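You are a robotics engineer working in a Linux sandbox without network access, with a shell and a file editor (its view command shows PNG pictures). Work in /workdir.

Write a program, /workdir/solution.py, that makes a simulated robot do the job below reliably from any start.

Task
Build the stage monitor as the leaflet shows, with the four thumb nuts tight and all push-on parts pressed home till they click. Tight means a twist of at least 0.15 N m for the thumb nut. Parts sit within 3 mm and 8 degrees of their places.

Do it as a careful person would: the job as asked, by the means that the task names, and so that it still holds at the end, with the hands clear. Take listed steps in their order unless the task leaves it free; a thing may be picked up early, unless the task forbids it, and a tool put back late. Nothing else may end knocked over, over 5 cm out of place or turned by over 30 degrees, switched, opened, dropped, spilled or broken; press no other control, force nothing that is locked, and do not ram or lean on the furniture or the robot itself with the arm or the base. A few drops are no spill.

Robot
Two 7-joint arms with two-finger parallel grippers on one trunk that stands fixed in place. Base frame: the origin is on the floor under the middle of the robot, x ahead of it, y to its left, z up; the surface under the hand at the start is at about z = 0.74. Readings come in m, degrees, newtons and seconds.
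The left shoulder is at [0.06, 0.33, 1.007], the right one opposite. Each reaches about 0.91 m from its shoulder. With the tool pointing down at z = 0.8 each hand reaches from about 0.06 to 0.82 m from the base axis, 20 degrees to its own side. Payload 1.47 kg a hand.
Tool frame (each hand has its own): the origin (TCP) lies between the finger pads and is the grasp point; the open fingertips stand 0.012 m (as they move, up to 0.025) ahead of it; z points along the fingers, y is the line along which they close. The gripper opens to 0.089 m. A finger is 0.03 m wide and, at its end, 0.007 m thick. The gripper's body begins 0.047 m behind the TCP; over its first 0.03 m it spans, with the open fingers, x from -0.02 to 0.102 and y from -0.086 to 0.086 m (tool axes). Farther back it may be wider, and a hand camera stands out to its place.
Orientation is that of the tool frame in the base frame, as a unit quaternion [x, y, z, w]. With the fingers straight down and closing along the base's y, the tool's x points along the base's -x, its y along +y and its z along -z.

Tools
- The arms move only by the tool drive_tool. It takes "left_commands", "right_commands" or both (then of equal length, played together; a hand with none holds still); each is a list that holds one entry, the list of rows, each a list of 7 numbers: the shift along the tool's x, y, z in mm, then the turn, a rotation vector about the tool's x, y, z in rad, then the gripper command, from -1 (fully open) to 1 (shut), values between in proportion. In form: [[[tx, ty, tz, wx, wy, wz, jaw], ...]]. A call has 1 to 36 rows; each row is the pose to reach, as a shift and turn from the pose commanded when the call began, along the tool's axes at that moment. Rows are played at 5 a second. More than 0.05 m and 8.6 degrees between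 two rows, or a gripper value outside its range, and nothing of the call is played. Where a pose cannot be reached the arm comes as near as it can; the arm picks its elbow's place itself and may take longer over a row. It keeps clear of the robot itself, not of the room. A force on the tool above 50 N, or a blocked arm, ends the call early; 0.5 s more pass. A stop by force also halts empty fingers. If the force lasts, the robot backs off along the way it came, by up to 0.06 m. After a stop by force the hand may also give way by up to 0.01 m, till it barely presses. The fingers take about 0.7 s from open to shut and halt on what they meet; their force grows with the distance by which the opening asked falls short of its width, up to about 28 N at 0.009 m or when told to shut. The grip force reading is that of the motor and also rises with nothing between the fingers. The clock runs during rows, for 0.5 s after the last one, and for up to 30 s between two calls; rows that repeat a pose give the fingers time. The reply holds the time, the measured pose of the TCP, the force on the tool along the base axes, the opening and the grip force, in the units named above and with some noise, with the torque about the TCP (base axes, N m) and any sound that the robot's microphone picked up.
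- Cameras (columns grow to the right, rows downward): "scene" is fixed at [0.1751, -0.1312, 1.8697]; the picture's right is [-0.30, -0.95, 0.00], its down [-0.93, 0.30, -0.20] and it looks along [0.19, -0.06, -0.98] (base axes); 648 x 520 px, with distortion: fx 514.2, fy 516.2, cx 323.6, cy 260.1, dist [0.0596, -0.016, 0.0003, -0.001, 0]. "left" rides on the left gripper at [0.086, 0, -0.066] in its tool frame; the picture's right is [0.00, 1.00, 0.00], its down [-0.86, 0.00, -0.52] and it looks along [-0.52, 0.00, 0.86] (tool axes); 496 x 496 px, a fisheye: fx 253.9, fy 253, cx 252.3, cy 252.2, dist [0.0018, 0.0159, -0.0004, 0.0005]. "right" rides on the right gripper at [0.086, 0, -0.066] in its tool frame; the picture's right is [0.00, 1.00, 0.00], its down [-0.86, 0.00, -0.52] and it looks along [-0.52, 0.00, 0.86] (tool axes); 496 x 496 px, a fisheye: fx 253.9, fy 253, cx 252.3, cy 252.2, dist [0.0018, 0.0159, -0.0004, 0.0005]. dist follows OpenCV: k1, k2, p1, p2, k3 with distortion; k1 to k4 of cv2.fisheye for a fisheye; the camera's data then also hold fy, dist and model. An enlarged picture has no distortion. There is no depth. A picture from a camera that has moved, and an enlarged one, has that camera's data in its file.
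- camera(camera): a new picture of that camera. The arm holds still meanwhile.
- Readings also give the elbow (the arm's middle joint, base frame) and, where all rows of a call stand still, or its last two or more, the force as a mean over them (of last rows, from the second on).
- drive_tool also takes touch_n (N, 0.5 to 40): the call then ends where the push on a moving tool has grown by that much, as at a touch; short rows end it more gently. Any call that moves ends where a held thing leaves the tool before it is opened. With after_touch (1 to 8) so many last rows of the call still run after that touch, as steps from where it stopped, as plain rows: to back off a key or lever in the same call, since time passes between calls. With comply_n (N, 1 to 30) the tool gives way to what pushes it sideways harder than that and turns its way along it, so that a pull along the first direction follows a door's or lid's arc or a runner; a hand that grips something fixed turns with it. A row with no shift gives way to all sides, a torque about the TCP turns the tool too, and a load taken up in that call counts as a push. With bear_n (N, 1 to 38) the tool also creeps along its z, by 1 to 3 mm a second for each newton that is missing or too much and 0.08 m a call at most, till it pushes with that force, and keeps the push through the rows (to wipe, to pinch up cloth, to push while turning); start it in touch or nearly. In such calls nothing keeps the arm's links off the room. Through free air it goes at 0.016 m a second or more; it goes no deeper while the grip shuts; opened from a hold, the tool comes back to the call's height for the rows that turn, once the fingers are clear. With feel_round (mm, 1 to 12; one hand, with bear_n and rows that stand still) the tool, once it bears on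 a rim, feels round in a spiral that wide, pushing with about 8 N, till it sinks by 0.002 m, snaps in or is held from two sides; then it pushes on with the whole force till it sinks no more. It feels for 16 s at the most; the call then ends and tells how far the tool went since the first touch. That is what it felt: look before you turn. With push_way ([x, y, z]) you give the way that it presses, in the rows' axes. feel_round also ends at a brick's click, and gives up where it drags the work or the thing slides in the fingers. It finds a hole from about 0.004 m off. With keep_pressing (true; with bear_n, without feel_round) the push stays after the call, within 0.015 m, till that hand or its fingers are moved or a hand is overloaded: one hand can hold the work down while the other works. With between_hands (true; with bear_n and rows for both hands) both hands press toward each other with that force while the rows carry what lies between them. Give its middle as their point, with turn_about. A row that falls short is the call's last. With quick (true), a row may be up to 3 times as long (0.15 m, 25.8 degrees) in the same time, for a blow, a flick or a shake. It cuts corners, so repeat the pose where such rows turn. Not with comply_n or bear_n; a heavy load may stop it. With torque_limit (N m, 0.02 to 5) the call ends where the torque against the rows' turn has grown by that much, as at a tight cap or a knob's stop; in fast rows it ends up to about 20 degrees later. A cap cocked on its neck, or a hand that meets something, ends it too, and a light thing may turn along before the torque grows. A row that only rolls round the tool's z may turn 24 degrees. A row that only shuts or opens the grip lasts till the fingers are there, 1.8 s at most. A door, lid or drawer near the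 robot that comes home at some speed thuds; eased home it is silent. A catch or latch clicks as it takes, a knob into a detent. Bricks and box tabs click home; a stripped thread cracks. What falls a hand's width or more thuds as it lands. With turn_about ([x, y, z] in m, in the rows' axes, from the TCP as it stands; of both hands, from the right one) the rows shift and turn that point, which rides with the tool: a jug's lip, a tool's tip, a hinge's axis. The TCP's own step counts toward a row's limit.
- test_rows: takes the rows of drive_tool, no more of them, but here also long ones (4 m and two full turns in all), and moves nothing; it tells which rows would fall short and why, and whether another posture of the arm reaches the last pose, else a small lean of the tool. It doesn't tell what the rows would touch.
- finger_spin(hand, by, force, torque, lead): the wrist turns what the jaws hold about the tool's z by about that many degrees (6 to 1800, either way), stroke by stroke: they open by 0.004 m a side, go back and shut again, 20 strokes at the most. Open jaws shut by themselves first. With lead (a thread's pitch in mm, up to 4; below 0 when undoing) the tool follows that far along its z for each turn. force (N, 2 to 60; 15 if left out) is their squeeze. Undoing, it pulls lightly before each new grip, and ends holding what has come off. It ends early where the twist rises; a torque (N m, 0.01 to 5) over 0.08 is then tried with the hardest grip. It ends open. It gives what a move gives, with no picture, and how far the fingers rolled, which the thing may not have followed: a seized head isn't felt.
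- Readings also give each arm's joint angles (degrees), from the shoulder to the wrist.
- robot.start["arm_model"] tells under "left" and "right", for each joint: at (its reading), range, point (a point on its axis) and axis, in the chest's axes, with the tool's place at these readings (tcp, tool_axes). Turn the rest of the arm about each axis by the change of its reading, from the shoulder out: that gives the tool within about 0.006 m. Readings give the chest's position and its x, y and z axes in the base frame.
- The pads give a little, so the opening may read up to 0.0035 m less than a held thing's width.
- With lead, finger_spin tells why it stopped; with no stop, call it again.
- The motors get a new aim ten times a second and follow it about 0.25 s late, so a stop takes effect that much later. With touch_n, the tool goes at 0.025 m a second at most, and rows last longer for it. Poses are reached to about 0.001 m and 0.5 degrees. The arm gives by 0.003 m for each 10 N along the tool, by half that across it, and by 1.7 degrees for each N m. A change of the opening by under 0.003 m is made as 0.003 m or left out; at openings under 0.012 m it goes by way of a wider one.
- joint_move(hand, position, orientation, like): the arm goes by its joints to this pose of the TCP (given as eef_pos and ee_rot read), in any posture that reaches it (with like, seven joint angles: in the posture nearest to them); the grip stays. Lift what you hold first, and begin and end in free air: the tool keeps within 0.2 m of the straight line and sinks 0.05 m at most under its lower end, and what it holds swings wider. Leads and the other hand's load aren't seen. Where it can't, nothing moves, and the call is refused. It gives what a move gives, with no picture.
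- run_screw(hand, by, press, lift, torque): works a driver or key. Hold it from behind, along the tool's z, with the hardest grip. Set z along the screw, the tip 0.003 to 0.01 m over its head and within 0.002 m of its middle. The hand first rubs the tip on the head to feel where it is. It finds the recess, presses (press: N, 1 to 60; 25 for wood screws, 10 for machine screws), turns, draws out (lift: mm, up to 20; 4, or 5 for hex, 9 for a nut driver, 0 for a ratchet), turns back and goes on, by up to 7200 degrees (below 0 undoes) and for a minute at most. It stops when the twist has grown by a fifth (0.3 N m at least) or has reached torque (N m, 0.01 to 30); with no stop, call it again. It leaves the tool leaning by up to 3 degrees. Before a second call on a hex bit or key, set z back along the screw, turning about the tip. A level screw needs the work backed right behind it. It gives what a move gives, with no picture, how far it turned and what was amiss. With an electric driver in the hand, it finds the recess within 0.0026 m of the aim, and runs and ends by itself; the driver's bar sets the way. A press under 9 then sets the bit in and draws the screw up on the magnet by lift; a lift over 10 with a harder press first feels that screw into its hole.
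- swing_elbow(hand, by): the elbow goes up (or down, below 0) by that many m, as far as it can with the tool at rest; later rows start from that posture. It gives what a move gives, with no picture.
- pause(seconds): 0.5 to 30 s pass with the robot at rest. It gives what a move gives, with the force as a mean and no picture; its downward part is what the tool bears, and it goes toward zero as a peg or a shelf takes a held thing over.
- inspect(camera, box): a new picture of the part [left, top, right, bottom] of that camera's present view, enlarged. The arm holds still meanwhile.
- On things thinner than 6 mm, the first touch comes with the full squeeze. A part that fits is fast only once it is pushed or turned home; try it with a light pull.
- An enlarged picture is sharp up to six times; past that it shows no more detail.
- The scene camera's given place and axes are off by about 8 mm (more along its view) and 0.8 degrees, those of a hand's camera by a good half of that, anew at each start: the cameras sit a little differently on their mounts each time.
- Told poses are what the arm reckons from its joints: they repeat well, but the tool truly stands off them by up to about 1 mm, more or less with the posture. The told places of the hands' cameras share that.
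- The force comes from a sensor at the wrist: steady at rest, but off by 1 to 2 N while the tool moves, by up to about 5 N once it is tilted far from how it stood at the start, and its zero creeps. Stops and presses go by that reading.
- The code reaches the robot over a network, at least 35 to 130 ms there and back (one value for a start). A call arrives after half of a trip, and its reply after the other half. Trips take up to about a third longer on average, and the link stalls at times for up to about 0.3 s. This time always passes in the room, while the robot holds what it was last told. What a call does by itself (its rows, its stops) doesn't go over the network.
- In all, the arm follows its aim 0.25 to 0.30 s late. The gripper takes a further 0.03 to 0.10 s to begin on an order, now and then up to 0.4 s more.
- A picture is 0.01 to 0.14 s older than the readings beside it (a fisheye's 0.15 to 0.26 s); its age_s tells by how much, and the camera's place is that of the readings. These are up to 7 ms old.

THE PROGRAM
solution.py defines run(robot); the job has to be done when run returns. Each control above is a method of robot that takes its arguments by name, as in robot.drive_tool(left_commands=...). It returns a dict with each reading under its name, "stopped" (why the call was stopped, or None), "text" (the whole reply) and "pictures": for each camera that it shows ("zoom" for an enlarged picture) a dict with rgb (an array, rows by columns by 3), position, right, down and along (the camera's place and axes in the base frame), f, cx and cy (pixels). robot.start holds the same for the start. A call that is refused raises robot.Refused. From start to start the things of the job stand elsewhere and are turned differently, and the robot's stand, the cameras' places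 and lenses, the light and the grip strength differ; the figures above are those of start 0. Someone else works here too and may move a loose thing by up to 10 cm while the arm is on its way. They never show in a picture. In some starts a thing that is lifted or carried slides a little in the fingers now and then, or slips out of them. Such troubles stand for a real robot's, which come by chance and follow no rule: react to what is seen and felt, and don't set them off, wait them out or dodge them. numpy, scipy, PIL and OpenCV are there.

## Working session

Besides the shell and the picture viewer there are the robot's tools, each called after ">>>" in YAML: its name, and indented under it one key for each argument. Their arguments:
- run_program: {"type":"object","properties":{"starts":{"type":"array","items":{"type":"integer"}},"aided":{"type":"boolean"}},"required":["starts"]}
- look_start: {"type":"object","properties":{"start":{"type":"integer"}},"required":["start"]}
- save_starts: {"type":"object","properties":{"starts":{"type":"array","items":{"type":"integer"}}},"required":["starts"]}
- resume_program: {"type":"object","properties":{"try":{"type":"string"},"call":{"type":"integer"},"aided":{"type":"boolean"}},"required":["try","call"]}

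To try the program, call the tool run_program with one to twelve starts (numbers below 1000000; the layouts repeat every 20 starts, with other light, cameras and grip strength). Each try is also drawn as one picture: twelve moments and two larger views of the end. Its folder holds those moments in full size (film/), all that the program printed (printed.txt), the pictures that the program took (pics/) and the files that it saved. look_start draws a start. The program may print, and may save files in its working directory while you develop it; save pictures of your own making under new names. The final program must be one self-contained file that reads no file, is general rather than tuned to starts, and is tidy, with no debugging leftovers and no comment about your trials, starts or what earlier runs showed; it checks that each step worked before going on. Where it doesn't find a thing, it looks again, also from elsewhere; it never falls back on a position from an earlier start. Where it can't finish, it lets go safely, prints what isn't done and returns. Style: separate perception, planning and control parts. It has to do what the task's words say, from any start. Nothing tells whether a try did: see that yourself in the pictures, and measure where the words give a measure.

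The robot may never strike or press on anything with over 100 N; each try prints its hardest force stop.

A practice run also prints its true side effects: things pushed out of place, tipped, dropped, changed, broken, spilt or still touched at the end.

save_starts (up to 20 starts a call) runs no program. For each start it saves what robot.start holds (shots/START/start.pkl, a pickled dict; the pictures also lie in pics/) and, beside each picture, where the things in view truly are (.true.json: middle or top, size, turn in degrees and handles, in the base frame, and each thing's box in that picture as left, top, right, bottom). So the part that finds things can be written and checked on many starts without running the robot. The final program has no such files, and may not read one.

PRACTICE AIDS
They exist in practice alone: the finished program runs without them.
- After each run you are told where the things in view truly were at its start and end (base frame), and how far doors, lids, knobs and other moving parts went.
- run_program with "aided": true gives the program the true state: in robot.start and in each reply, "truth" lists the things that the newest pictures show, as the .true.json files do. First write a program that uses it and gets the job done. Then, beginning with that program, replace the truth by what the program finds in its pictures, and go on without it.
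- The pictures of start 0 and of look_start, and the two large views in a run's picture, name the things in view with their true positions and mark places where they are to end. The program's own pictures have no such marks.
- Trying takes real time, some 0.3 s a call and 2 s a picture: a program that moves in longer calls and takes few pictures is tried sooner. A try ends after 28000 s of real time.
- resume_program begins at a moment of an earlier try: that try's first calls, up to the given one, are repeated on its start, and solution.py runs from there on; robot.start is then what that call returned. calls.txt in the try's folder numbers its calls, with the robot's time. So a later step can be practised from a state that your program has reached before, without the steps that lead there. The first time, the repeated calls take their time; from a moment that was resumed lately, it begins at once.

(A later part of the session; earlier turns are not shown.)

>>> run_program:
  starts: [0,1,2,4,5,6,7,8,9,10]
  aided: true

```text
start 0: the program ran to its end; ended at 1407 s after 554 calls; force stops 0; side effects: none; picture: runs/016_start0/film.png
truly, at the start (base frame, m): woofer gasket middle [0.36, 0.139, 0.755], turned -88.0 degrees; yellow-cone woofer middle [0.542, 0.184, 0.782], turned 74.0 degrees; dome tweeter middle [0.537, -0.445, 0.763], turned -90.0 degrees; port tube middle [0.561, -0.535, 0.764], turned -94.0 degrees; port tube middle [0.546, -0.609, 0.764], turned 167.0 degrees; thumb nut middle [0.416, -0.473, 0.751], turned -49.0 degrees; thumb nut middle [0.297, -0.553, 0.751], turned -41.0 degrees; thumb nut middle [0.372, -0.562, 0.751], turned 29.0 degrees; thumb nut middle [0.495, -0.547, 0.751], turned -12.0 degrees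; tweeter horn middle [0.39, -0.67, 0.752], turned -9.0 degrees; guard bar middle [0.435, 0.063, 0.751], turned 113.0 degrees; guard bar middle [0.485, 0.002, 0.771], turned -88.0 degrees; rubber bumper middle [0.31, -0.43, 0.753], turned -90.0 degrees; rubber bumper middle [0.31, -0.486, 0.753], turned -90.0 degrees; rubber bumper middle [0.425, -0.563, 0.753], turned 146.0 degrees; rubber bumper middle [0.28, -0.621, 0.753], turned -123.0 degrees
truly, at the end (base frame, m): woofer gasket middle [0.436, -0.147, 0.842], turned -179.0 degrees; yellow-cone woofer middle [0.434, -0.146, 0.836], turned 1.0 degrees; dome tweeter middle [0.438, -0.269, 0.838], turned -46.0 degrees; port tube middle [0.376, -0.292, 0.821], turned -104.0 degrees; port tube middle [0.5, -0.289, 0.82], turned -105.0 degrees; thumb nut middle [0.391, -0.193, 0.854], turned -42.0 degrees; thumb nut middle [0.481, -0.191, 0.854], turned -1.0 degrees; thumb nut middle [0.389, -0.102, 0.854], turned 18.0 degrees; thumb nut middle [0.479, -0.1, 0.854], turned 86.0 degrees; tweeter horn middle [0.437, -0.269, 0.852], turned -10.0 degrees; guard bar middle [0.434, -0.124, 0.852], turned -89.0 degrees; guard bar middle [0.435, -0.17, 0.852], turned -89.0 degrees; rubber bumper middle [0.31, -0.43, 0.753], turned -90.0 degrees; rubber bumper middle [0.31, -0.486, 0.753], turned -90.0 degrees; rubber bumper middle [0.425, -0.563, 0.753], turned 146.0 degrees; rubber bumper middle [0.28, -0.621, 0.753], turned -123.0 degrees

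start 1: the program ran to its end; ended at 1172 s after 469 calls; force stops 0; side effects: none; picture: runs/016_start1/film.png
truly, at the start (base frame, m): woofer gasket middle [0.472, 0.137, 0.755], turned -90.0 degrees; yellow-cone woofer middle [0.643, 0.121, 0.782], turned 86.0 degrees; dome tweeter middle [0.637, -0.445, 0.763], turned -90.0 degrees; port tube middle [0.644, -0.549, 0.764], turned -155.0 degrees; port tube middle [0.637, -0.6, 0.774], turned -90.0 degrees; thumb nut middle [0.48, -0.43, 0.751], turned -90.0 degrees; thumb nut middle [0.421, -0.532, 0.751], turned -10.0 degrees; thumb nut middle [0.471, -0.587, 0.751], turned -19.0 degrees; thumb nut middle [0.586, -0.618, 0.751], turned 67.0 degrees; tweeter horn middle [0.56, -0.457, 0.757], turned 31.0 degrees; guard bar middle [0.593, 0.039, 0.771], turned -90.0 degrees; guard bar middle [0.593, -0.003, 0.771], turned -90.0 degrees; rubber bumper middle [0.383, -0.444, 0.753], turned -2.0 degrees; rubber bumper middle [0.438, -0.463, 0.753], turned -178.0 degrees; rubber bumper middle [0.382, -0.554, 0.753], turned -39.0 degrees; rubber bumper middle [0.457, -0.529, 0.753], turned 1.0 degrees
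truly, at the end (base frame, m): woofer gasket middle [0.536, -0.145, 0.842], turned -90.0 degrees; yellow-cone woofer middle [0.537, -0.144, 0.836], turned 90.0 degrees; dome tweeter middle [0.534, -0.265, 0.85], turned -20.0 degrees; port tube middle [0.6, -0.287, 0.82], turned -162.0 degrees; port tube middle [0.476, -0.288, 0.821], turned -105.0 degrees; thumb nut middle [0.492, -0.189, 0.854], turned -39.0 degrees; thumb nut middle [0.582, -0.098, 0.854], turned 84.0 degrees; thumb nut middle [0.491, -0.099, 0.854], turned 96.0 degrees; thumb nut middle [0.583, -0.189, 0.854], turned 39.0 degrees; tweeter horn middle [0.56, -0.457, 0.757], turned 31.0 degrees; guard bar middle [0.593, 0.039, 0.771], turned -90.0 degrees; guard bar middle [0.593, -0.003, 0.771], turned -90.0 degrees; rubber bumper middle [0.383, -0.444, 0.753], turned -2.0 degrees; rubber bumper middle [0.438, -0.463, 0.753], turned -178.0 degrees; rubber bumper middle [0.382, -0.554, 0.753], turned -39.0 degrees; rubber bumper middle [0.457, -0.529, 0.753], turned 1.0 degrees

start 2: the program ran to its end; ended at 1466 s after 581 calls; force stops 0; side effects: none; picture: runs/016_start2/film.png
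truly, at the start (base frame, m): woofer gasket middle [0.344, 0.143, 0.755], turned -89.0 degrees; yellow-cone woofer middle [0.496, 0.145, 0.782], turned -89.0 degrees; dome tweeter middle [0.537, -0.445, 0.763], turned -90.0 degrees; port tube middle [0.482, -0.487, 0.763], turned -33.0 degrees; port tube middle [0.537, -0.6, 0.774], turned -90.0 degrees; thumb nut middle [0.38, -0.43, 0.751], turned -90.0 degrees; thumb nut middle [0.312, -0.532, 0.751], turned 14.0 degrees; thumb nut middle [0.416, -0.625, 0.751], turned 155.0 degrees; thumb nut middle [0.44, -0.519, 0.751], turned -137.0 degrees; tweeter horn middle [0.455, -0.445, 0.757], turned -90.0 degrees; guard bar middle [0.507, 0.237, 0.752], turned 91.0 degrees; guard bar middle [0.466, 0.004, 0.771], turned -89.0 degrees; rubber bumper middle [0.322, -0.443, 0.753], turned -134.0 degrees; rubber bumper middle [0.31, -0.486, 0.753], turned -90.0 degrees; rubber bumper middle [0.449, -0.566, 0.753], turned 157.0 degrees; rubber bumper middle [0.487, -0.612, 0.753], turned -119.0 degrees
truly, at the end (base frame, m): woofer gasket middle [0.436, -0.14, 0.842], turned 180.0 degrees; yellow-cone woofer middle [0.436, -0.141, 0.836], turned -90.0 degrees; dome tweeter middle [0.435, -0.263, 0.838], turned -92.0 degrees; port tube middle [0.496, -0.285, 0.821], turned -146.0 degrees; port tube middle [0.373, -0.285, 0.821], turned -91.0 degrees; thumb nut middle [0.48, -0.096, 0.854], turned -95.0 degrees; thumb nut middle [0.39, -0.095, 0.854], turned 137.0 degrees; thumb nut middle [0.48, -0.186, 0.854], turned -117.0 degrees; thumb nut middle [0.39, -0.186, 0.854], turned -59.0 degrees; tweeter horn middle [0.435, -0.263, 0.852], turned -90.0 degrees; guard bar middle [0.435, -0.118, 0.852], turned -90.0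 degrees; guard bar middle [0.435, -0.164, 0.852], turned -90.0 degrees; rubber bumper middle [0.322, -0.443, 0.753], turned -134.0 degrees; rubber bumper middle [0.31, -0.486, 0.753], turned -90.0 degrees; rubber bumper middle [0.449, -0.566, 0.753], turned 157.0 degrees; rubber bumper middle [0.487, -0.612, 0.753], turned -119.0 degrees

start 4: the program ran to its end; ended at 1473 s after 620 calls; force stops 1, the hardest at 51 N; side effects: none; picture: runs/016_start4/film.png
truly, at the start (base frame, m): woofer gasket middle [0.357, 0.09, 0.755], turned -90.0 degrees; yellow-cone woofer middle [0.525, 0.106, 0.782], turned 92.0 degrees; dome tweeter middle [0.537, -0.495, 0.763], turned -90.0 degrees; port tube middle [0.562, -0.565, 0.764], turned -81.0 degrees; port tube middle [0.537, -0.65, 0.774], turned -90.0 degrees; thumb nut middle [0.38, -0.48, 0.751], turned -90.0 degrees; thumb nut middle [0.596, -0.644, 0.746], turned 164.0 degrees; thumb nut middle [0.426, -0.557, 0.751], turned 90.0 degrees; thumb nut middle [0.393, -0.675, 0.751], turned -121.0 degrees; tweeter horn middle [0.455, -0.495, 0.757], turned -90.0 degrees; guard bar middle [0.478, -0.008, 0.771], turned -90.0 degrees; guard bar middle [0.478, -0.05, 0.771], turned -90.0 degrees; rubber bumper middle [0.341, -0.488, 0.753], turned 50.0 degrees; rubber bumper middle [0.31, -0.536, 0.753], turned -90.0 degrees; rubber bumper middle [0.28, -0.58, 0.753], turned 106.0 degrees; rubber bumper middle [0.328, -0.668, 0.753], turned -77.0 degrees
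truly, at the end (base frame, m): woofer gasket middle [0.432, -0.205, 0.842], turned -87.0 degrees; yellow-cone woofer middle [0.432, -0.206, 0.836], turned 92.0 degrees; dome tweeter middle [0.438, -0.327, 0.838], turned -42.0 degrees; port tube middle [0.501, -0.347, 0.821], turned -65.0 degrees; port tube middle [0.377, -0.352, 0.821], turned -15.0 degrees; thumb nut middle [0.475, -0.158, 0.854], turned 4.0 degrees; thumb nut middle [0.385, -0.163, 0.854], turned 160.0 degrees; thumb nut middle [0.389, -0.253, 0.854], turned 168.0 degrees; thumb nut middle [0.48, -0.249, 0.854], turned -51.0 degrees; tweeter horn middle [0.438, -0.328, 0.852], turned -42.0 degrees; guard bar middle [0.433, -0.229, 0.852], turned -87.0 degrees; guard bar middle [0.431, -0.183, 0.852], turned -87.0 degrees; rubber bumper middle [0.521, -0.398, 0.848], turned 51.0 degrees; rubber bumper middle [0.363, -0.405, 0.848], turned -58.0 degrees; rubber bumper middle [0.341, -0.095, 0.748], turned -177.0 degrees; rubber bumper middle [0.508, -0.13, 0.848], turned 62.0 degrees

start 5: the program ran to its end; ended at 1780 s after 604 calls; force stops 0; side effects: none; picture: runs/016_start5/film.png
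truly, at the start (base frame, m): woofer gasket middle [0.419, 0.087, 0.755], turned -91.0 degrees; yellow-cone woofer middle [0.571, 0.083, 0.782], turned -91.0 degrees; dome tweeter middle [0.587, -0.495, 0.763], turned -90.0 degrees; port tube middle [0.582, -0.557, 0.764], turned 30.0 degrees; port tube middle [0.554, -0.659, 0.764], turned 84.0 degrees; thumb nut middle [0.43, -0.48, 0.751], turned -90.0 degrees; thumb nut middle [0.468, -0.616, 0.751], turned -163.0 degrees; thumb nut middle [0.6, -0.621, 0.751], turned -20.0 degrees; thumb nut middle [0.514, -0.615, 0.751], turned -85.0 degrees; tweeter horn middle [0.505, -0.495, 0.757], turned -90.0 degrees; guard bar middle [0.538, -0.014, 0.771], turned -91.0 degrees; guard bar middle [0.537, -0.056, 0.771], turned -91.0 degrees; rubber bumper middle [0.36, -0.48, 0.753], turned -90.0 degrees; rubber bumper middle [0.37, -0.721, 0.748], turned -48.0 degrees; rubber bumper middle [0.349, -0.597, 0.753], turned -25.0 degrees; rubber bumper middle [0.36, -0.648, 0.753], turned -90.0 degrees
truly, at the end (base frame, m): woofer gasket middle [0.484, -0.204, 0.842], turned -89.0 degrees; yellow-cone woofer middle [0.484, -0.204, 0.836], turned -89.0 degrees; dome tweeter middle [0.487, -0.325, 0.838], turned -45.0 degrees; port tube middle [0.425, -0.349, 0.821], turned 89.0 degrees; port tube middle [0.549, -0.346, 0.821], turned 105.0 degrees; thumb nut middle [0.44, -0.25, 0.854], turned -39.0 degrees; thumb nut middle [0.438, -0.159, 0.854], turned -157.0 degrees; thumb nut middle [0.528, -0.157, 0.854], turned -6.0 degrees; thumb nut middle [0.53, -0.248, 0.854], turned -20.0 degrees; tweeter horn middle [0.486, -0.325, 0.852], turned -74.0 degrees; guard bar middle [0.484, -0.226, 0.852], turned -89.0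 degrees; guard bar middle [0.535, -0.059, 0.777], turned -94.0 degrees; rubber bumper middle [0.36, -0.48, 0.753], turned -90.0 degrees; rubber bumper middle [0.37, -0.721, 0.748], turned -48.0 degrees; rubber bumper middle [0.349, -0.597, 0.753], turned -25.0 degrees; rubber bumper middle [0.36, -0.648, 0.753], turned -90.0 degrees

start 6: the program ran to its end; ended at 1535 s after 557 calls; force stops 0; side effects: none; picture: runs/016_start6/film.png
truly, at the start (base frame, m): woofer gasket middle [0.446, 0.098, 0.755], turned -92.0 degrees; yellow-cone woofer middle [0.598, 0.093, 0.782], turned -92.0 degrees; dome tweeter middle [0.637, -0.495, 0.763], turned -90.0 degrees; port tube middle [0.637, -0.575, 0.774], turned -90.0 degrees; port tube middle [0.622, -0.633, 0.764], turned -179.0 degrees; thumb nut middle [0.47, -0.486, 0.751], turned -162.0 degrees; thumb nut middle [0.45, -0.547, 0.751], turned -31.0 degrees; thumb nut middle [0.511, -0.621, 0.751], turned 154.0 degrees; thumb nut middle [0.49, -0.676, 0.751], turned -72.0 degrees; tweeter horn middle [0.538, -0.518, 0.757], turned 157.0 degrees; guard bar middle [0.528, 0.008, 0.751], turned 0.0 degrees; guard bar middle [0.563, -0.046, 0.771], turned -92.0 degrees; rubber bumper middle [0.41, -0.48, 0.753], turned -90.0 degrees; rubber bumper middle [0.491, -0.721, 0.748], turned 32.0 degrees; rubber bumper middle [0.426, -0.637, 0.753], turned -145.0 degrees; rubber bumper middle [0.38, -0.666, 0.753], turned 140.0 degrees
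truly, at the end (base frame, m): woofer gasket middle [0.539, -0.193, 0.842], turned -90.0 degrees; yellow-cone woofer middle [0.538, -0.193, 0.836], turned -90.0 degrees; dome tweeter middle [0.54, -0.315, 0.838], turned -45.0 degrees; port tube middle [0.478, -0.337, 0.821], turned -29.0 degrees; port tube middle [0.601, -0.336, 0.821], turned 13.0 degrees; thumb nut middle [0.494, -0.238, 0.854], turned -148.0 degrees; thumb nut middle [0.584, -0.147, 0.854], turned -38.0 degrees; thumb nut middle [0.493, -0.147, 0.854], turned 158.0 degrees; thumb nut middle [0.584, -0.238, 0.854], turned -82.0 degrees; tweeter horn middle [0.539, -0.315, 0.852], turned 159.0 degrees; guard bar middle [0.539, -0.17, 0.852], turned -90.0 degrees; guard bar middle [0.539, -0.216, 0.852], turned -90.0 degrees; rubber bumper middle [0.41, -0.48, 0.753], turned -90.0 degrees; rubber bumper middle [0.491, -0.721, 0.748], turned 32.0 degrees; rubber bumper middle [0.426, -0.637, 0.753], turned -145.0 degrees; rubber bumper middle [0.38, -0.666, 0.753], turned 140.0 degrees

start 7: the program ran to its end; ended at 1405 s after 533 calls; force stops 0; side effects: none; picture: runs/016_start7/film.png
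truly, at the start (base frame, m): woofer gasket middle [0.459, 0.063, 0.755], turned -95.0 degrees; yellow-cone woofer middle [0.61, 0.049, 0.782], turned -95.0 degrees; dome tweeter middle [0.637, -0.545, 0.763], turned -90.0 degrees; port tube middle [0.637, -0.625, 0.774], turned -90.0 degrees; port tube middle [0.663, -0.695, 0.764], turned 86.0 degrees; thumb nut middle [0.446, -0.767, 0.746], turned 42.0 degrees; thumb nut middle [0.396, -0.653, 0.751], turned -132.0 degrees; thumb nut middle [0.591, -0.602, 0.751], turned 172.0 degrees; thumb nut middle [0.596, -0.705, 0.751], turned -114.0 degrees; tweeter horn middle [0.555, -0.545, 0.757], turned -90.0 degrees; guard bar middle [0.57, -0.046, 0.771], turned -95.0 degrees; guard bar middle [0.566, -0.088, 0.771], turned -95.0 degrees; rubber bumper middle [0.41, -0.53, 0.753], turned -90.0 degrees; rubber bumper middle [0.42, -0.582, 0.753], turned -157.0 degrees; rubber bumper middle [0.463, -0.684, 0.753], turned 134.0 degrees; rubber bumper middle [0.519, -0.606, 0.753], turned -171.0 degrees
truly, at the end (base frame, m): woofer gasket middle [0.54, -0.236, 0.842], turned 179.0 degrees; yellow-cone woofer middle [0.54, -0.235, 0.836], turned -91.0 degrees; dome tweeter middle [0.537, -0.358, 0.838], turned -46.0 degrees; port tube middle [0.475, -0.38, 0.821], turned -121.0 degrees; port tube middle [0.598, -0.382, 0.821], turned 11.0 degrees; thumb nut middle [0.585, -0.192, 0.854], turned 24.0 degrees; thumb nut middle [0.493, -0.281, 0.854], turned -123.0 degrees; thumb nut middle [0.495, -0.19, 0.854], turned 174.0 degrees; thumb nut middle [0.584, -0.283, 0.854], turned -49.0 degrees; tweeter horn middle [0.537, -0.358, 0.852], turned -62.0 degrees; guard bar middle [0.539, -0.214, 0.853], turned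 -91.0 degrees; guard bar middle [0.539, -0.259, 0.852], turned -91.0 degrees; rubber bumper middle [0.41, -0.53, 0.753], turned -90.0 degrees; rubber bumper middle [0.42, -0.582, 0.753], turned -157.0 degrees; rubber bumper middle [0.463, -0.684, 0.753], turned 134.0 degrees; rubber bumper middle [0.519, -0.606, 0.753], turned -171.0 degrees

start 8: the program ran to its end; ended at 1541 s after 536 calls; force stops 0; side effects: none; picture: runs/016_start8/film.png
truly, at the start (base frame, m): woofer gasket middle [0.353, 0.188, 0.755], turned -89.0 degrees; yellow-cone woofer middle [0.518, 0.217, 0.782], turned 101.0 degrees; dome tweeter middle [0.537, -0.395, 0.763], turned -90.0 degrees; port tube middle [0.537, -0.475, 0.774], turned -90.0 degrees; port tube middle [0.537, -0.55, 0.774], turned -90.0 degrees; thumb nut middle [0.462, -0.62, 0.746], turned -89.0 degrees; thumb nut middle [0.598, -0.536, 0.746], turned 53.0 degrees; thumb nut middle [0.312, -0.57, 0.751], turned -172.0 degrees; thumb nut middle [0.41, -0.54, 0.751], turned 129.0 degrees; tweeter horn middle [0.455, -0.395, 0.757], turned -90.0 degrees; guard bar middle [0.477, 0.093, 0.771], turned -89.0 degrees; guard bar middle [0.478, 0.051, 0.771], turned -89.0 degrees; rubber bumper middle [0.34, -0.386, 0.753], turned -148.0 degrees; rubber bumper middle [0.387, -0.4, 0.753], turned 146.0 degrees; rubber bumper middle [0.484, -0.575, 0.753], turned 93.0 degrees; rubber bumper middle [0.486, -0.46, 0.753], turned 48.0 degrees
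truly, at the end (base frame, m): woofer gasket middle [0.436, -0.097, 0.842], turned -90.0 degrees; yellow-cone woofer middle [0.435, -0.097, 0.836], turned 90.0 degrees; dome tweeter middle [0.436, -0.219, 0.838], turned -77.0 degrees; port tube middle [0.498, -0.24, 0.821], turned -87.0 degrees; port tube middle [0.374, -0.241, 0.82], turned -76.0 degrees; thumb nut middle [0.39, -0.142, 0.854], turned -55.0 degrees; thumb nut middle [0.39, -0.052, 0.854], turned 41.0 degrees; thumb nut middle [0.481, -0.142, 0.854], turned -45.0 degrees; thumb nut middle [0.48, -0.051, 0.854], turned 145.0 degrees; tweeter horn middle [0.436, -0.219, 0.852], turned -91.0 degrees; guard bar middle [0.477, 0.093, 0.771], turned -89.0 degrees; guard bar middle [0.435, -0.12, 0.852], turned -90.0 degrees; rubber bumper middle [0.34, -0.386, 0.753], turned -148.0 degrees; rubber bumper middle [0.387, -0.4, 0.753], turned 146.0 degrees; rubber bumper middle [0.484, -0.575, 0.753], turned 93.0 degrees; rubber bumper middle [0.486, -0.46, 0.753], turned 48.0 degrees

start 9: the program ran to its end; ended at 749 s after 385 calls; force stops 3, the hardest at 297 N; side effects: pressed on leaflet rack with the arm or base; picture: runs/016_start9/film.png
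truly, at the start (base frame, m): woofer gasket middle [0.474, 0.153, 0.755], turned -94.0 degrees; yellow-cone woofer middle [0.626, 0.144, 0.782], turned -94.0 degrees; dome tweeter middle [0.637, -0.445, 0.763], turned -90.0 degrees; port tube middle [0.637, -0.525, 0.774], turned -90.0 degrees; port tube middle [0.609, -0.604, 0.764], turned 148.0 degrees; thumb nut middle [0.496, -0.671, 0.746], turned 59.0 degrees; thumb nut middle [0.38, -0.544, 0.751], turned 144.0 degrees; thumb nut middle [0.517, -0.539, 0.751], turned -145.0 degrees; thumb nut middle [0.476, -0.513, 0.751], turned -7.0 degrees; tweeter horn middle [0.555, -0.445, 0.757], turned -90.0 degrees; guard bar middle [0.589, 0.048, 0.771], turned -94.0 degrees; guard bar middle [0.586, 0.006, 0.771], turned -94.0 degrees; rubber bumper middle [0.41, -0.485, 0.753], turned -143.0 degrees; rubber bumper middle [0.405, -0.669, 0.748], turned -90.0 degrees; rubber bumper middle [0.423, -0.543, 0.753], turned -157.0 degrees; rubber bumper middle [0.41, -0.598, 0.753], turned -90.0 degrees
truly, at the end (base frame, m): woofer gasket middle [0.53, -0.144, 0.842], turned -88.0 degrees; yellow-cone woofer middle [0.531, -0.144, 0.836], turned -88.0 degrees; dome tweeter middle [0.637, -0.445, 0.763], turned -90.0 degrees; port tube middle [0.473, -0.289, 0.821], turned -103.0 degrees; port tube middle [0.597, -0.285, 0.821], turned -74.0 degrees; thumb nut middle [0.608, -0.093, 0.85], turned -77.0 degrees; thumb nut middle [0.591, -0.097, 0.851], turned -172.0 degrees; thumb nut middle [0.584, -0.074, 0.85], turned 32.0 degrees; thumb nut middle [0.486, -0.19, 0.854], turned -14.0 degrees; tweeter horn middle [0.555, -0.445, 0.757], turned -90.0 degrees; guard bar middle [0.589, 0.048, 0.771], turned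 -94.0 degrees; guard bar middle [0.586, 0.006, 0.771], turned -94.0 degrees; rubber bumper middle [0.41, -0.485, 0.753], turned -143.0 degrees; rubber bumper middle [0.405, -0.669, 0.748], turned -90.0 degrees; rubber bumper middle [0.423, -0.543, 0.753], turned -157.0 degrees; rubber bumper middle [0.41, -0.598, 0.753], turned -90.0 degrees
Traceback (most recent call last):
  File "solution.py", line 1833, in run
    try: _inner(robot)
         ~~~~~~^^^^^^^
  File "solution.py", line 1739, in run
    builder.stand_clear()
    ~~~~~~~~~~~~~~~~~~~^^
  File "solution.py", line 1730, in stand_clear
    self.crew.rise(hand)
    ~~~~~~~~~~~~~~^^^^^^
  File "solution.py", line 1366, in rise
    self.carry(hand, self.planner.gate(hand.side, hand.pose, round(hand.gap, 3))[0], hand.joints)
    ~~~~~~~~~~^^^^^^^^^^^^^^^^^^^^^^^^^^^^^^^^^^^^^^^^^^^^^^^^^^^^^^^^^^^^^^^^^^^^^^^^^^^^^^^^^^^
  File "solution.py", line 1362, in carry
    hand.follow(self.planner.route(hand.side, hand.pose, hand.joints, goal, joints, shape))
    ~~~~~~~~~~~^^^^^^^^^^^^^^^^^^^^^^^^^^^^^^^^^^^^^^^^^^^^^^^^^^^^^^^^^^^^^^^^^^^^^^^^^^^^
  File "solution.py", line 1301, in follow
    raise Mishap(f"the {self.side} hand {stopped}")
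<run_path>.Mishap: the left hand stopped in row 5 (left hand): the force on the tool passed its limit at 297 N (the readings are from after the stop); the commanded pose is now the measured one

start 10: the program ran to its end; ended at 1365 s after 520 calls; force stops 0; side effects: none; picture: runs/016_start10/film.png
truly, at the start (base frame, m): woofer gasket middle [0.424, 0.152, 0.755], turned -91.0 degrees; yellow-cone woofer middle [0.576, 0.151, 0.782], turned -91.0 degrees; dome tweeter middle [0.587, -0.445, 0.763], turned -90.0 degrees; port tube middle [0.587, -0.525, 0.774], turned -90.0 degrees; port tube middle [0.587, -0.6, 0.774], turned -90.0 degrees; thumb nut middle [0.408, -0.444, 0.751], turned 68.0 degrees; thumb nut middle [0.541, -0.57, 0.751], turned -172.0 degrees; thumb nut middle [0.43, -0.542, 0.751], turned -90.0 degrees; thumb nut middle [0.43, -0.598, 0.751], turned -90.0 degrees; tweeter horn middle [0.495, -0.471, 0.757], turned 0.0 degrees; guard bar middle [0.544, 0.053, 0.771], turned -91.0 degrees; guard bar middle [0.544, 0.011, 0.771], turned -91.0 degrees; rubber bumper middle [0.36, -0.43, 0.753], turned -90.0 degrees; rubber bumper middle [0.542, -0.671, 0.748], turned 135.0 degrees; rubber bumper middle [0.369, -0.526, 0.753], turned 8.0 degrees; rubber bumper middle [0.388, -0.596, 0.753], turned -3.0 degrees
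truly, at the end (base frame, m): woofer gasket middle [0.489, -0.148, 0.842], turned -89.0 degrees; yellow-cone woofer middle [0.49, -0.148, 0.836], turned -90.0 degrees; dome tweeter middle [0.491, -0.269, 0.838], turned -45.0 degrees; port tube middle [0.553, -0.291, 0.821], turned -36.0 degrees; port tube middle [0.429, -0.292, 0.821], turned -106.0 degrees; thumb nut middle [0.445, -0.193, 0.854], turned 128.0 degrees; thumb nut middle [0.535, -0.102, 0.854], turned -95.0 degrees; thumb nut middle [0.444, -0.103, 0.854], turned 15.0 degrees; thumb nut middle [0.536, -0.192, 0.854], turned 3.0 degrees; tweeter horn middle [0.491, -0.269, 0.852], turned 46.0 degrees; guard bar middle [0.49, -0.124, 0.852], turned -89.0 degrees; guard bar middle [0.49, -0.17, 0.852], turned -90.0 degrees; rubber bumper middle [0.36, -0.43, 0.753], turned -90.0 degrees; rubber bumper middle [0.542, -0.671, 0.748], turned 135.0 degrees; rubber bumper middle [0.369, -0.526, 0.753], turned 8.0 degrees; rubber bumper middle [0.388, -0.596, 0.753], turned -3.0 degrees
```

```bash
cd /workdir/runs; for k in 0 1 2 4 5 6 7 8 9 10; do echo "--- $k $(tail -1 016_start$k/log.txt)"; grep ">>" 016_start$k/log.txt | cut -c6-130 | uniq -c; done; cat 016_start*/log.txt | grep "#    IN" | awk '{n=$3; if(NF==6)n=$3" "$4; a[n]=a[n]" "$(NF-1)":"$NF} END{for(k in a)print k,a[k]}'; cat 016_start*/log.txt | grep "# press" | awk '{a[$3]=a[$3]" "$(NF-2)":"$NF} END{for(k in a)print k,a[k]}'
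```

```text
--- 0 # wall 2620 sim 1407 calls 554
      1 port tube: it is no longer where it was
      1 fuse: no hand can get a grip on it
      3 fuse: it is no longer where it was
      1 fuse: the left hand stopped in row 4 (left hand): the arm was blocked; the commanded pose is now the measured one
      2 fuse: it is no longer where it was
      1 Stopped: the fuse could not be fitted
--- 1 # wall 2093 sim 1172 calls 469
      1 tweeter: the right hand stopped in row 6 (right hand): the held thing left the tool; the commanded pose is now the measured o
      5 tweeter: it is no longer where it was
      1 tweeter: the right hand stopped in row 4 (right hand): the held thing left the tool; the commanded pose is now the measured o
      1 Stopped: the tweeter could not be fitted
--- 2 # wall 2626 sim 1466 calls 581
      1 fuse: no hand can get a grip on it
      1 fuse: the fingers did not close on it
      1 fuse: the left hand stopped (left hand): the arm was blocked (forearm on something outside); the commanded pose is now the me
      4 fuse: it is no longer where it was
      1 Stopped: the fuse could not be fitted
--- 4 # wall 2683 sim 1473 calls 620
--- 5 # wall 3349 sim 1756 calls 604
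      1 guard bar: the fingers cannot get onto it
      1 guard bar: it does not go into its seat
      5 guard bar: no hand can get a grip on it
      1 Stopped: the guard bar could not be fitted
--- 6 # wall 2884 sim 1535 calls 557
      1 port tube: it is no longer where it was
      1 tweeter: it is no longer where it was
      1 guard bar: it is no longer where it was
      1 fuse: the fingers did not close on it
      1 fuse: it is no longer where it was
      2 fuse: the left hand stopped (left hand): the arm was blocked; the commanded pose is now the measured one
      3 fuse: the left hand stopped (left hand): the arm was blocked (forearm on something outside); the commanded pose is now the me
      1 Stopped: the fuse could not be fitted
--- 7 # wall 2639 sim 1385 calls 532
      1 port tube: the right arm refused a move: row 1 steps farther than a row can; nothing moved
      1 port tube: the right hand stopped in row 10 (right hand): the held thing left the tool; the commanded pose is now the measure
      1 guard bar: the fingers cannot get onto it
      6 guard bar: no hand can get a grip on it
      1 Stopped: the guard bar could not be fitted
--- 8 # wall 2936 sim 1514 calls 536
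      1 guard bar: it is no longer where it was
      1 guard bar: no hand can get a grip on it
      1 guard bar: it is no longer where it was
      5 guard bar: no hand can get a grip on it
      1 Stopped: the guard bar could not be fitted
--- 9 # wall 1403 sim 749 calls 385
      3 thumb nut: it turns without getting tight
      1 thumb nut: the fingers did not close on it
      1 thumb nut: it is no longer where it was
      1 thumb nut: the left hand stopped in row 3 (left hand): the force on the tool passed its limit at 50 N (the readings are from 
      1 thumb nut: the left hand stopped in row 1 (left hand): the force on the tool passed its limit at 50 N (the readings are from 
      1 Stopped: the thumb nut could not be fitted
--- 10 # wall 2660 sim 1361 calls 520
      1 fuse: no hand can get a grip on it
      2 fuse: it is no longer where it was
      1 fuse: the fingers did not close on it
      3 fuse: no hand can get a grip on it
      1 Stopped: the fuse could not be fitted
level knob  0:1.4
guard bar  0:0.1 0:0.6 0:7.3 0:2.5 0:1.7 0:1.9 0:1.4 0:1.1 0:1.4 0:1.8 0:1.9 0:0.7 0:1.7 0:0.8
port tube  0:6.2 0:6.6 0:0.1 0:6.1 0:1.3 0:0.8 0:0.9 0:-0.5 0:0.5 0:14.0 0:6.2 0:19.8 0:3.2 0:14.8 0:0.7 0:5.8 0:2.0 1:3.8 0:0.5 0:15.3
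woofer  0:0.0 0:0.1 0:-0.1 0:-1.2 0:0.3 0:0.0 0:0.6 0:-0.7 0:-0.1 0:0.1
gasket  0:1.9 1:1.9 0:2.5 1:1.0 1:1.1 0:1.7 0:2.9 1:1.8 0:1.5 1:1.9
bumper  0:1.3 0:1.3 0:0.9 0:5.7
thumb nut  0:4.7 0:4.1 0:4.4 0:4.8 0:5.1 0:4.7 0:4.1 0:4.6 0:2.3 0:5.6 0:3.5 0:4.1 0:5.3 0:5.3 0:4.8 0:5.8 0:4.0 0:5.1 0:5.0 0:6.7 0:4.2 0:5.9 0:5.3 0:4.5 0:5.2 0:4.4 0:4.3 0:4.7 0:4.6 0:2.2 0:3.7 0:4.5 0:4.0 0:4.9 0:5.2 0:3.8 0:3.6 0:0.7 1:-0.6 1:3.1
horn  0:7.0 0:1.7 0:1.7 0:2.1 0:1.6 0:1.6 0:1.8 0:1.9
fuse  0:6.2
tweeter  0:0.5 0:7.5 0:1.0 0:0.9 0:0.3 0:-0.5 0:-0.2 0:-0.3 0:0.5
guard  1:0.6 1:-0.2 1:1.0 1:1.1 1:0.3 1:0.5 1:0.5 1:0.6 1:0.1 1:0.2 1:-0.0 1:0.7
level  1:1.0
bumper  1:3.2 1:3.2 1:3.0 0:-5.4
horn  1:-0.1 1:0.7 1:1.0 1:0.3 1:-0.4 1:0.0 1:0.3 1:0.2
port  0:0.4 1:-0.7 0:0.6 1:-1.0 0:1.1 0:1.0 0:1.0 0:0.8 0:1.0 0:0.7 0:-0.5 0:-0.3 0:0.7 0:0.7 0:0.6 0:0.2 1:-0.2 0:0.7 0:0.7 0:0.1
fuse  1:0.5
tweeter  0:-1.3 0:8.3 0:-0.8 0:-0.5 0:-0.9 0:-1.4 0:-1.5 0:-1.3 0:-0.9
```

```bash
cd /workdir/runs; for k in 0 1 2 4 5 6 7 8 9 10; do grep -n "snap\|heard" 016_start$k/log.txt | head -2 | cut -c1-170; done; grep -B22 "press port tube clicks 1" 016_start0/log.txt | cut -c1-150; for k in 0 1 2 4 5 6 7 8 9 10; do grep -h "inspect port" 016_start$k/log.txt | awk '{printf "%s ",$(NF-1)}'; done
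```

```text
111:163 223 r drive p [502.2, -288.0, 874.3] h-120 t0 F [0, 0, -1] gap 24.3 {'touch_n': 20} TOUCH ['heard: snap']
349:372 1107 r drive p [436.4, -266.6, 887.6] h0 t0 F [0, 2, 0] gap 44.4 {'touch_n': 20} TOUCH ['heard: snap']
102:140 197 r drive p [602.3, -286.6, 874.0] h0 t0 F [0, 0, 0] gap 27.9 {'touch_n': 20} TOUCH ['heard: snap']
358:406 1144 r drive p [436.9, -263.5, 888.1] h-0 t0 F [0, 0, 0] gap 47.2 {'touch_n': 20} TOUCH ['heard: snap']
394:436 1186 l drive p [434.6, -165.3, 899.4] h-150 t0 F [1, 0, 0] gap 0.0 {'touch_n': 20} TOUCH ['heard: snap']
343:358 1034 r drive p [440.1, -315.1, 887.9] h0 t0 F [2, 0, -2] gap 46.8 {'touch_n': 20} TOUCH ['heard: snap']
383:390 1086 l drive p [440.1, -217.5, 899.5] h165 t1 F [-8, 11, 46] gap 0.0 {'touch_n': 40}  ['heard: snap']
335:347 1070 r drive p [490.5, -314.6, 886.6] h0 t0 F [0, -1, 2] gap 46.8 {'touch_n': 20} TOUCH ['heard: snap']
419:425 1229 l drive p [456.1, -211.7, 900.4] h178 t1 F [-1, 4, 0] gap 9.2 {'bear_n': 8, 'feel_round': 3.0, 'push_way': [-0.010005649802256922, 0.005989790357337494, 0.99
360:394 1129 r drive p [540.7, -315.4, 886.7] h0 t0 F [-1, 1, 6] gap 47.4 {'touch_n': 32} TOUCH ['heard: snap']
399:425 1177 r drive p [538.2, -215.4, 899.3] h0 t0 F [-16, -5, 36] gap 0.0 {'touch_n': 40}  ['heard: snap']
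394:418 1176 r drive p [537.9, -359.6, 887.6] h-1 t0 F [0, -1, 0] gap 46.7 {'touch_n': 20} TOUCH ['heard: snap']
433:449 1224 r drive p [539.4, -260.3, 899.1] h-1 t0 F [-1, -1, 3] gap 0.0 {'touch_n': 32} TOUCH ['heard: snap']
68:132 208 r drive p [378.6, -236.0, 874.5] h30 t0 F [0, 0, 0] gap 28.0 {'touch_n': 20} TOUCH ['heard: snap']
353:380 1171 r drive p [435.1, -217.6, 887.8] h-0 t0 F [-2, -1, 4] gap 43.2 {'touch_n': 32} TOUCH ['heard: snap']
343:368 1108 r drive p [492.3, -268.7, 887.0] h0 t0 F [-1, -1, 3] gap 52.7 {'touch_n': 32} TOUCH ['heard: snap']
379:398 1152 l drive p [489.7, -170.6, 900.0] h165 t0 F [0, 0, 1] gap 0.0 {'touch_n': 20} TOUCH ['heard: snap']
149 189 r drive p [577.2, -604.5, 783.8] h-10 t7 F [1, 0, 0] gap 42.0   
150 196 r drive p [505.7, -303.9, 906.5] h106 t77 F [1, -2, 0] gap 42.0   
151 197 r pause p [505.7, -304.1, 906.6] h106 t77 F [1, -2, 0] gap 42.0 {'seconds': 0.5}  
# sight_cabinet cabinet [152] s0.70 [0.4 -0.5 -0.2] [0.0 0.0 0.1] at [439.9 -206.0 798.3] t0
# sight_load port tube [153] s0.75 [-1.5 -0.1 -0.0] [-0.0 -0.5 -0.2] at [501.6 -287.6 873.3] t1
154 198 r drive p [505.6, -304.7, 905.3] h104 t78 F [1, -2, 0] gap 42.0   
155 204 r drive p [506.1, -305.0, 860.3] h105 t78 F [0, -2, 0] gap 42.0 {'touch_n': 4}  
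#    feel 4 short -0.5 side [-0.1 -0.2] 
#    IN port tube 0 6.6
156 205 r drive p [506.1, -305.0, 860.3] h105 t78 F [0, -2, 0] gap 51.6   
157 206 r drive p [506.6, -304.7, 890.5] h105 t78 F [1, -2, 0] gap 51.6   
158 208 r drive p [506.7, -304.9, 963.0] h105 t78 F [1, -2, 0] gap 51.6   
159 214 r joint p [502.5, -288.1, 944.8] h-120 t0 F [0, 0, 0] gap 51.6   
160 215 r drive p [502.6, -288.1, 944.7] h-120 t0 F [0, 0, 0] gap 27.6   
161 217 r drive p [501.2, -288.0, 890.6] h-120 t0 F [0, 0, 0] gap 27.6   
162 220 r drive p [501.8, -288.1, 875.1] h-120 t0 F [0, 0, 0] gap 27.6 {'touch_n': 4} TOUCH 
#    feel 4 short 4.5 side [-0.1 -0.0] T
163 223 r drive p [502.2, -288.0, 874.3] h-120 t0 F [0, 0, -1] gap 24.3 {'touch_n': 20} TOUCH ['heard: snap']
#    feel 20 short 17.7 side [0.3 0.1] T
164 224 r drive p [501.6, -288.2, 880.1] h-120 t0 F [0, 0, 0] gap 28.5   
165 226 r drive p [502.1, -288.4, 873.9] h-120 t0 F [0, 0, 0] gap 28.5 {'touch_n': 4} TOUCH 
#    feel 4 short 3.3 side [0.2 -0.3] T
# press port tube clicks 1 high -0.7
820.2] 819.8] 820.2] 820.0] 820.3] 820.8] 820.1] 820.2] 820.6] 820.2] 820.2] 820.2] 820.3] 820.5] 820.3] 820.5] 820.3] 820.6] 820.3] 820.4] 
```

```bash
cd /workdir/runs; grep -v "stops so far: [0-9], the hardest at 50 N'\]$" 009_start12/log.txt | grep -A14 "== seat z port\|== seat z tweeter" | grep -v "^   >> \[\"stopped\|like" | sed 's/stopped in row.*changed by as much.*got/TOUCH/' | cut -c1-170 | head -48; ls 009_start12/pics | head -3; grep -l -i leaflet ../dev/*.py; ls /workdir /tmp/*.png
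```

```text
== seat z port 0.8646325918806215
r go [ 0.5028 -0.2869  0.8546] err [ 0.6 -0.1  9.7] [ 0.   -0.16 -0.16] TOUCH 19.8 F [0.2, -0.4, 0.4] gap 0.0417 [  5   4   0 131   0  45  96]
F 15
r go [ 0.5034 -0.287   0.8443] err [ 0.1  0.1 20. ] [0.08 0.08 0.  ] TOUCH 21.4 F [0.2, -0.2, -0.6] gap 0.0417 [  5   4   0 131   0  45  96]
F 22
r go [ 0.5035 -0.2869  0.8443] err [ 0.   0.  20.1] [0. 0. 0.] TOUCH 23.2 F [0.3, -0.2, 0.3] gap 0.0417 [  5   4   0 131   0  45  96]
F 30
r go [ 0.5035 -0.2869  0.8444] err [ 0.3  0.1 19.9] [0. 0. 0.] TOUCH 25.4 F [0.1, -0.1, 0.5] gap 0.0417 [  6   4   0 131   0  45  96]
F 38
   >> ['stops so far: 1, the hardest at 50 N', 'stopped in row 10 (right hand): the force on the tool passed its limit at 50 N (the readings are from after the stop); the
r go [ 0.5038 -0.2868  0.8443] err [ 0.  -0.1 20.2] [-0.08 -0.08 -0.  ] stopped in row 10 (right hand): the force on the tool passed its limit at 50 N (the readings are f
--
== seat z port 0.8646325918806215
   >> ['stops so far: 2, the hardest at 50 N', 'stopped in row 14 (right hand): the force on the tool passed its limit at 50 N (the readings are from after the stop); the
r go [ 0.3788 -0.2869  0.8546] err [ 0.1 -0.3  8.2] [ 0.08 -0.08 -0.32] stopped in row 14 (right hand): the force on the tool passed its limit at 50 N (the readings are f
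   gap 0.054 0.0538 0.1 47.8
r go [ 0.3789 -0.2872  0.8778] err [0.  0.2 0. ] [ 0.08 -0.24 -0.  ] None 48.6 F [0.4, -0.2, 0.0] gap 0.0538 [  6 -22   2 154   1  47  97]
   gap 0.03 0.03 0.1 50.0
F 5
   >> ['stops so far: 2, the hardest at 50 N', "TOUCH"]
r go [ 0.3789 -0.2872  0.8578] err [0.7 0.2 7.5] [-0.   -0.16 -0.  ] TOUCH 52.5 F [0.0, -0.2, 0.7] gap 0.03 [  5 -20   2 155   1  45  97]
F 38
   >> ['stops so far: 2, the hardest at 50 N', "TOUCH"]
r go [ 0.3796 -0.287   0.8453] err [ 2.6  0.1 20.1] [-0.08  0.24  0.49] TOUCH 55.3 F [0.4, -0.4, 0.4] gap 0.03 [  5 -19   2 154   1  45  97]
F 38
   >> ['stops so far: 2, the hardest at 50 N', "TOUCH"]
r go [ 0.3822 -0.2869  0.8454] err [ 5.3 -0.1 20. ] [-0.32 -0.16 -0.  ] TOUCH 58.2 F [-0.4, -0.9, 3.4] gap 0.0304 [  5 -18   3 154   1  44  97]
--
== seat z tweeter 0.8640777252401742
   >> ['stops so far: 2, the hardest at 50 N', "TOUCH"]
r go [ 0.4408 -0.2649  0.8541] err [ 0.4 -0.2  9.2] [ 0.   -0.16 -0.16] TOUCH 77.5 F [0.7, -0.4, 0.0] gap 0.0499 [  7  -7   2 143   0  44 100]
F 15
   >> ['stops so far: 2, the hardest at 50 N', "TOUCH"]
r go [ 0.4412 -0.2651  0.8433] err [ 0.3  0.1 20. ] [0. 0. 0.] TOUCH 79.1 F [-0.6, -0.5, 0.7] gap 0.0499 [  7  -7   2 143   0  44 100]
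F 22
   >> ['stops so far: 2, the hardest at 50 N', "TOUCH"]
r go [ 0.4415 -0.265   0.8433] err [ 0.  0. 20.] [0. 0. 0.] TOUCH 81.1 F [-1.1, -0.8, 1.0] gap 0.0499 [  7  -7   2 143   0  44 100]
F 30
   >> ['stops so far: 2, the hardest at 50 N', "TOUCH"]
r go [ 0.4415 -0.265   0.8433] err [ 0.2  0.1 20. ] [0. 0. 0.] TOUCH 83.3 F [0.8, 0.0, -0.1] gap 0.0499 [  7  -7   2 143   0  44 100]
F 38
   >> ['stops so far: 2, the hardest at 50 N', "TOUCH"]
r go [ 0.4417 -0.2649  0.8433] err [ 0.1 -0.3 20. ] [0.   0.16 0.  ] TOUCH 85.9 F [-2.6, -0.5, 8.7] gap 0.0499 [  7  -7   2 143   0  44 100]
000_left.json
000_left.png
000_right.json
../dev/probe.py
../dev/rv.py
../dev/sol.py
../dev/t_bar.py
../dev/t_board.py
../dev/t_plan.py
../dev/t_relay.py
../dev/t_show.py
/tmp/a.png
/tmp/b.png
/tmp/c.png
/tmp/m.png
/tmp/n.png
/tmp/sc0.png
/tmp/sc12.png
/tmp/sc16.png
/tmp/sc4.png
/tmp/sc8.png

/workdir:
dev
pics
runs
shots
solution.py
src
start0
```

```bash
cd /workdir/runs; for k in 0 2 6 10; do echo "-- $k"; sed -n '/==== fuse/,$p' 016_start$k/log.txt | grep "PICK\|>>\|sight \|search\|blocked" | grep -v "^# >>.*blocked" | cut -c1-150 | head -14; done; echo; tail -32 016_start9/log.txt | grep -v "pause\|^ \|Trace" | cut -c1-170
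```

```text
-- 0
# >> fuse: no hand can get a grip on it
# search [0.43 -0.12 0.74] missing [] weak ['fuse 0.48 [641 95 748]']
# PICK l [641 95 748] t87 c1.8(g0.2 p0.2 u0.7) gap27 h-178/15 t9/78 lift5.5
# sight fuse [477] s0.29 [-1.2 -0.9 -0.0] [0.0 0.2 0.5] at [639.9 93.8 748.4] t87
# >> fuse: it is no longer where it was
# search [0.64 0.09 0.74] missing [] weak ['fuse 0.59 [682 147 757]']
# PICK l [682 147 757] t0 c0.2(g0.0 p0.0 u0.0) gap27 h120/75 t0/0 lift0.0
# sight fuse [491] s0.14 [1.4 0.1 0.0] [-0.0 0.0 0.0] at [683.7 147.1 757.0] t0
# >> fuse: it is no longer where it was
# search [0.68 0.15 0.74] missing [] weak ['fuse 0.49 [788 114 748]']
# PICK l [788 114 748] t88 c1.3(g0.6 p0.3 u0.2) gap27 h-1/27 t27/27 lift0.0
# sight fuse [505] s0.14 [-0.4 -1.6 -0.0] [-0.0 -0.3 0.4] at [787.6 112.4 748.4] t87
# >> fuse: it is no longer where it was
# search [0.79 0.11 0.74] missing [] weak ['fuse 0.47 [720 207 757]']
-- 2
# >> fuse: no hand can get a grip on it
# search [0.43 -0.12 0.74] missing ['bumper'] weak ['fuse 0.56 [638 85 748]']
# PICK l [638 85 748] t88 c1.5(g0.3 p0.2 u0.2) gap27 h-168/-0 t2/90 lift1.8
# sight fuse [510] s0.45 [-0.4 -0.8 0.0] [0.0 -0.3 -0.8] at [637.2 83.8 748.4] t88
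# sight fuse [510, 514] s0.45 [0.3 0.5 0.1] [-0.0 0.1 -2.5] at [637.5 84.3 748.6] t88
# >> fuse: the fingers did not close on it
# search [0.64 0.08 0.74] missing ['bumper'] weak ['fuse 0.51 [807 226 748]']
# PICK l [807 226 748] t89 c2.0(g1.4 p0.1 u0.1) gap27 h5/-114 t24/23 lift0.0
529 1344 l joint p [798.5, 208.5, 962.5] h3 t25 F [0, 0, 0] gap 26.9  stopped (left hand): the arm was blocked (forearm on something outside); the com
# PICK l [807 226 748] t89 c1.9(g0.6 p0.7 u0.2) gap27 h-175/-12 t24/23 lift0.0
# sight fuse [534] s0.23 [-0.8 0.7 -0.0] [0.0 0.2 0.0] at [806.2 226.9 748.4] t89
# >> fuse: it is no longer where it was
# search [0.81 0.23 0.74] missing ['bumper'] weak ['fuse 0.49 [726 185 748]']
# PICK l [726 185 748] t88 c1.7(g0.6 p0.7 u0.2) gap27 h143/-0 t2/90 lift0.0
-- 6
# search [0.54 -0.17 0.74] missing ['bumper'] weak ['fuse 0.50 [746 9 748]']
# PICK l [746 9 748] t88 c1.2(g1.1 p0.0 u0.0) gap27 h7/27 t42/42 lift0.0
# sight fuse [516] s0.36 [0.4 0.7 -0.0] [0.1 -0.1 -2.3] at [746.7 10.0 748.5] t88
# sight fuse [516, 520] s0.48 [-0.1 1.0 0.0] [0.2 -0.4 -3.6] at [746.6 10.9 748.5] t88
# >> fuse: the fingers did not close on it
# search [0.75 0.01 0.74] missing ['bumper'] weak ['fuse 0.47 [736 29 748]']
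# PICK l [736 29 748] t88 c3.4(g0.2 p1.6 u1.0) gap27 h-149/0 t10/78 lift5.5
# sight fuse [538] s0.24 [0.9 0.1 0.0] [0.0 -0.2 -0.7] at [736.9 29.2 748.4] t88
# >> fuse: it is no longer where it was
# search [0.74 0.03 0.74] missing ['bumper'] weak ['fuse 0.52 [871 181 748]']
# PICK l [871 181 748] t89 c2.6(g1.3 p1.0 u0.2) gap27 h7/27 t56/57 lift0.0
549 1406 l joint p [844.2, 168.1, 961.1] h-38 t50 F [-1, 0, 0] gap 26.9  stopped (left hand): the arm was blocked; the commanded pose is now the measu
# PICK l [871 181 748] t89 c3.2(g1.1 p1.2 u0.5) gap27 h7/-90 t41/42 lift0.0
551 1438 l joint p [855.5, 172.0, 963.1] h-26 t48 F [-1, 0, -1] gap 26.9  stopped (left hand): the arm was blocked; the commanded pose is now the meas
-- 10
# >> fuse: no hand can get a grip on it
# search [0.49 -0.13 0.74] missing [] weak ['fuse 0.50 [688 88 748]']
# PICK l [688 88 748] t87 c1.1(g0.5 p0.3 u0.1) gap27 h-168/-90 t9/10 lift0.0
# sight fuse [452] s0.33 [-0.5 -1.1 -0.0] [-0.0 0.0 -0.8] at [687.8 86.9 748.4] t87
# sight fuse [452, 456] s0.26 [0.2 -0.4 0.0] [-0.2 0.8 -0.6] at [688.0 86.5 748.4] t86
# >> fuse: it is no longer where it was
# search [0.69 0.09 0.74] missing [] weak ['fuse 0.55 [742 160 748]']
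# PICK l [742 160 748] t88 c3.1(g0.3 p1.7 u0.5) gap27 h-88/16 t2/90 lift1.8
# sight fuse [471] s0.21 [0.1 1.7 0.0] [-0.2 -0.0 -0.7] at [742.5 161.5 748.5] t88
# >> fuse: it is no longer where it was
# search [0.74 0.16 0.74] missing [] weak ['fuse 0.51 [687 86 748]']
# PICK l [687 86 748] t87 c6.7(g0.8 p3.6 u1.6) gap23 h-176/1 t3/90 lift8.8
# sight fuse [485] s0.43 [0.1 -0.6 0.0] [0.0 -0.1 0.5] at [687.5 85.8 748.4] t87
# sight fuse [485, 489] s0.37 [0.2 0.1 0.1] [-0.0 0.2 0.2] at [687.7 85.9 748.5] t87

378 737 l drive p [717.2, 107.0, 999.8] h-180 t8 F [0, 0, 0] gap 31.2   
379 743 l joint p [754.5, 271.3, 935.0] h119 t1 F [15, -36, 3] gap 31.2   
# sight thumb nut [382] s0.23 [-0.7 2.9 -0.0] [0.0 -0.0 0.1] at [766.4 300.3 745.8] t0
# >> thumb nut: it is no longer where it was
383 746 l drive p [749.2, 273.5, 931.9] h120 t4 F [0, 0, 1] gap 31.2  stopped in row 3 (left hand): the force on the tool passed its limit at 50 N (the readings are from 
# >> thumb nut: the left hand stopped in row 3 (left hand): the force on the tool passed its limit at 50 N (the readings are from after the stop); the commanded pose is n
384 746 l drive p [750.0, 274.1, 932.5] h119 t2 F [0, 0, 0] gap 31.2  stopped in row 1 (left hand): the force on the tool passed its limit at 50 N (the readings are from 
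# >> thumb nut: the left hand stopped in row 1 (left hand): the force on the tool passed its limit at 50 N (the readings are from after the stop); the commanded pose is n
# >> Stopped: the thumb nut could not be fitted
385 749 l drive p [650.7, 241.1, 942.3] h74 t26 F [99, 215, -55] gap 31.2  stopped in row 5 (left hand): the force on the tool passed its limit at 297 N (the readings are
<run_path>.Mishap: the left hand stopped in row 5 (left hand): the force on the tool passed its limit at 297 N (the readings are from after the stop); the commanded pose 

# wall 1403 sim 749 calls 385
```

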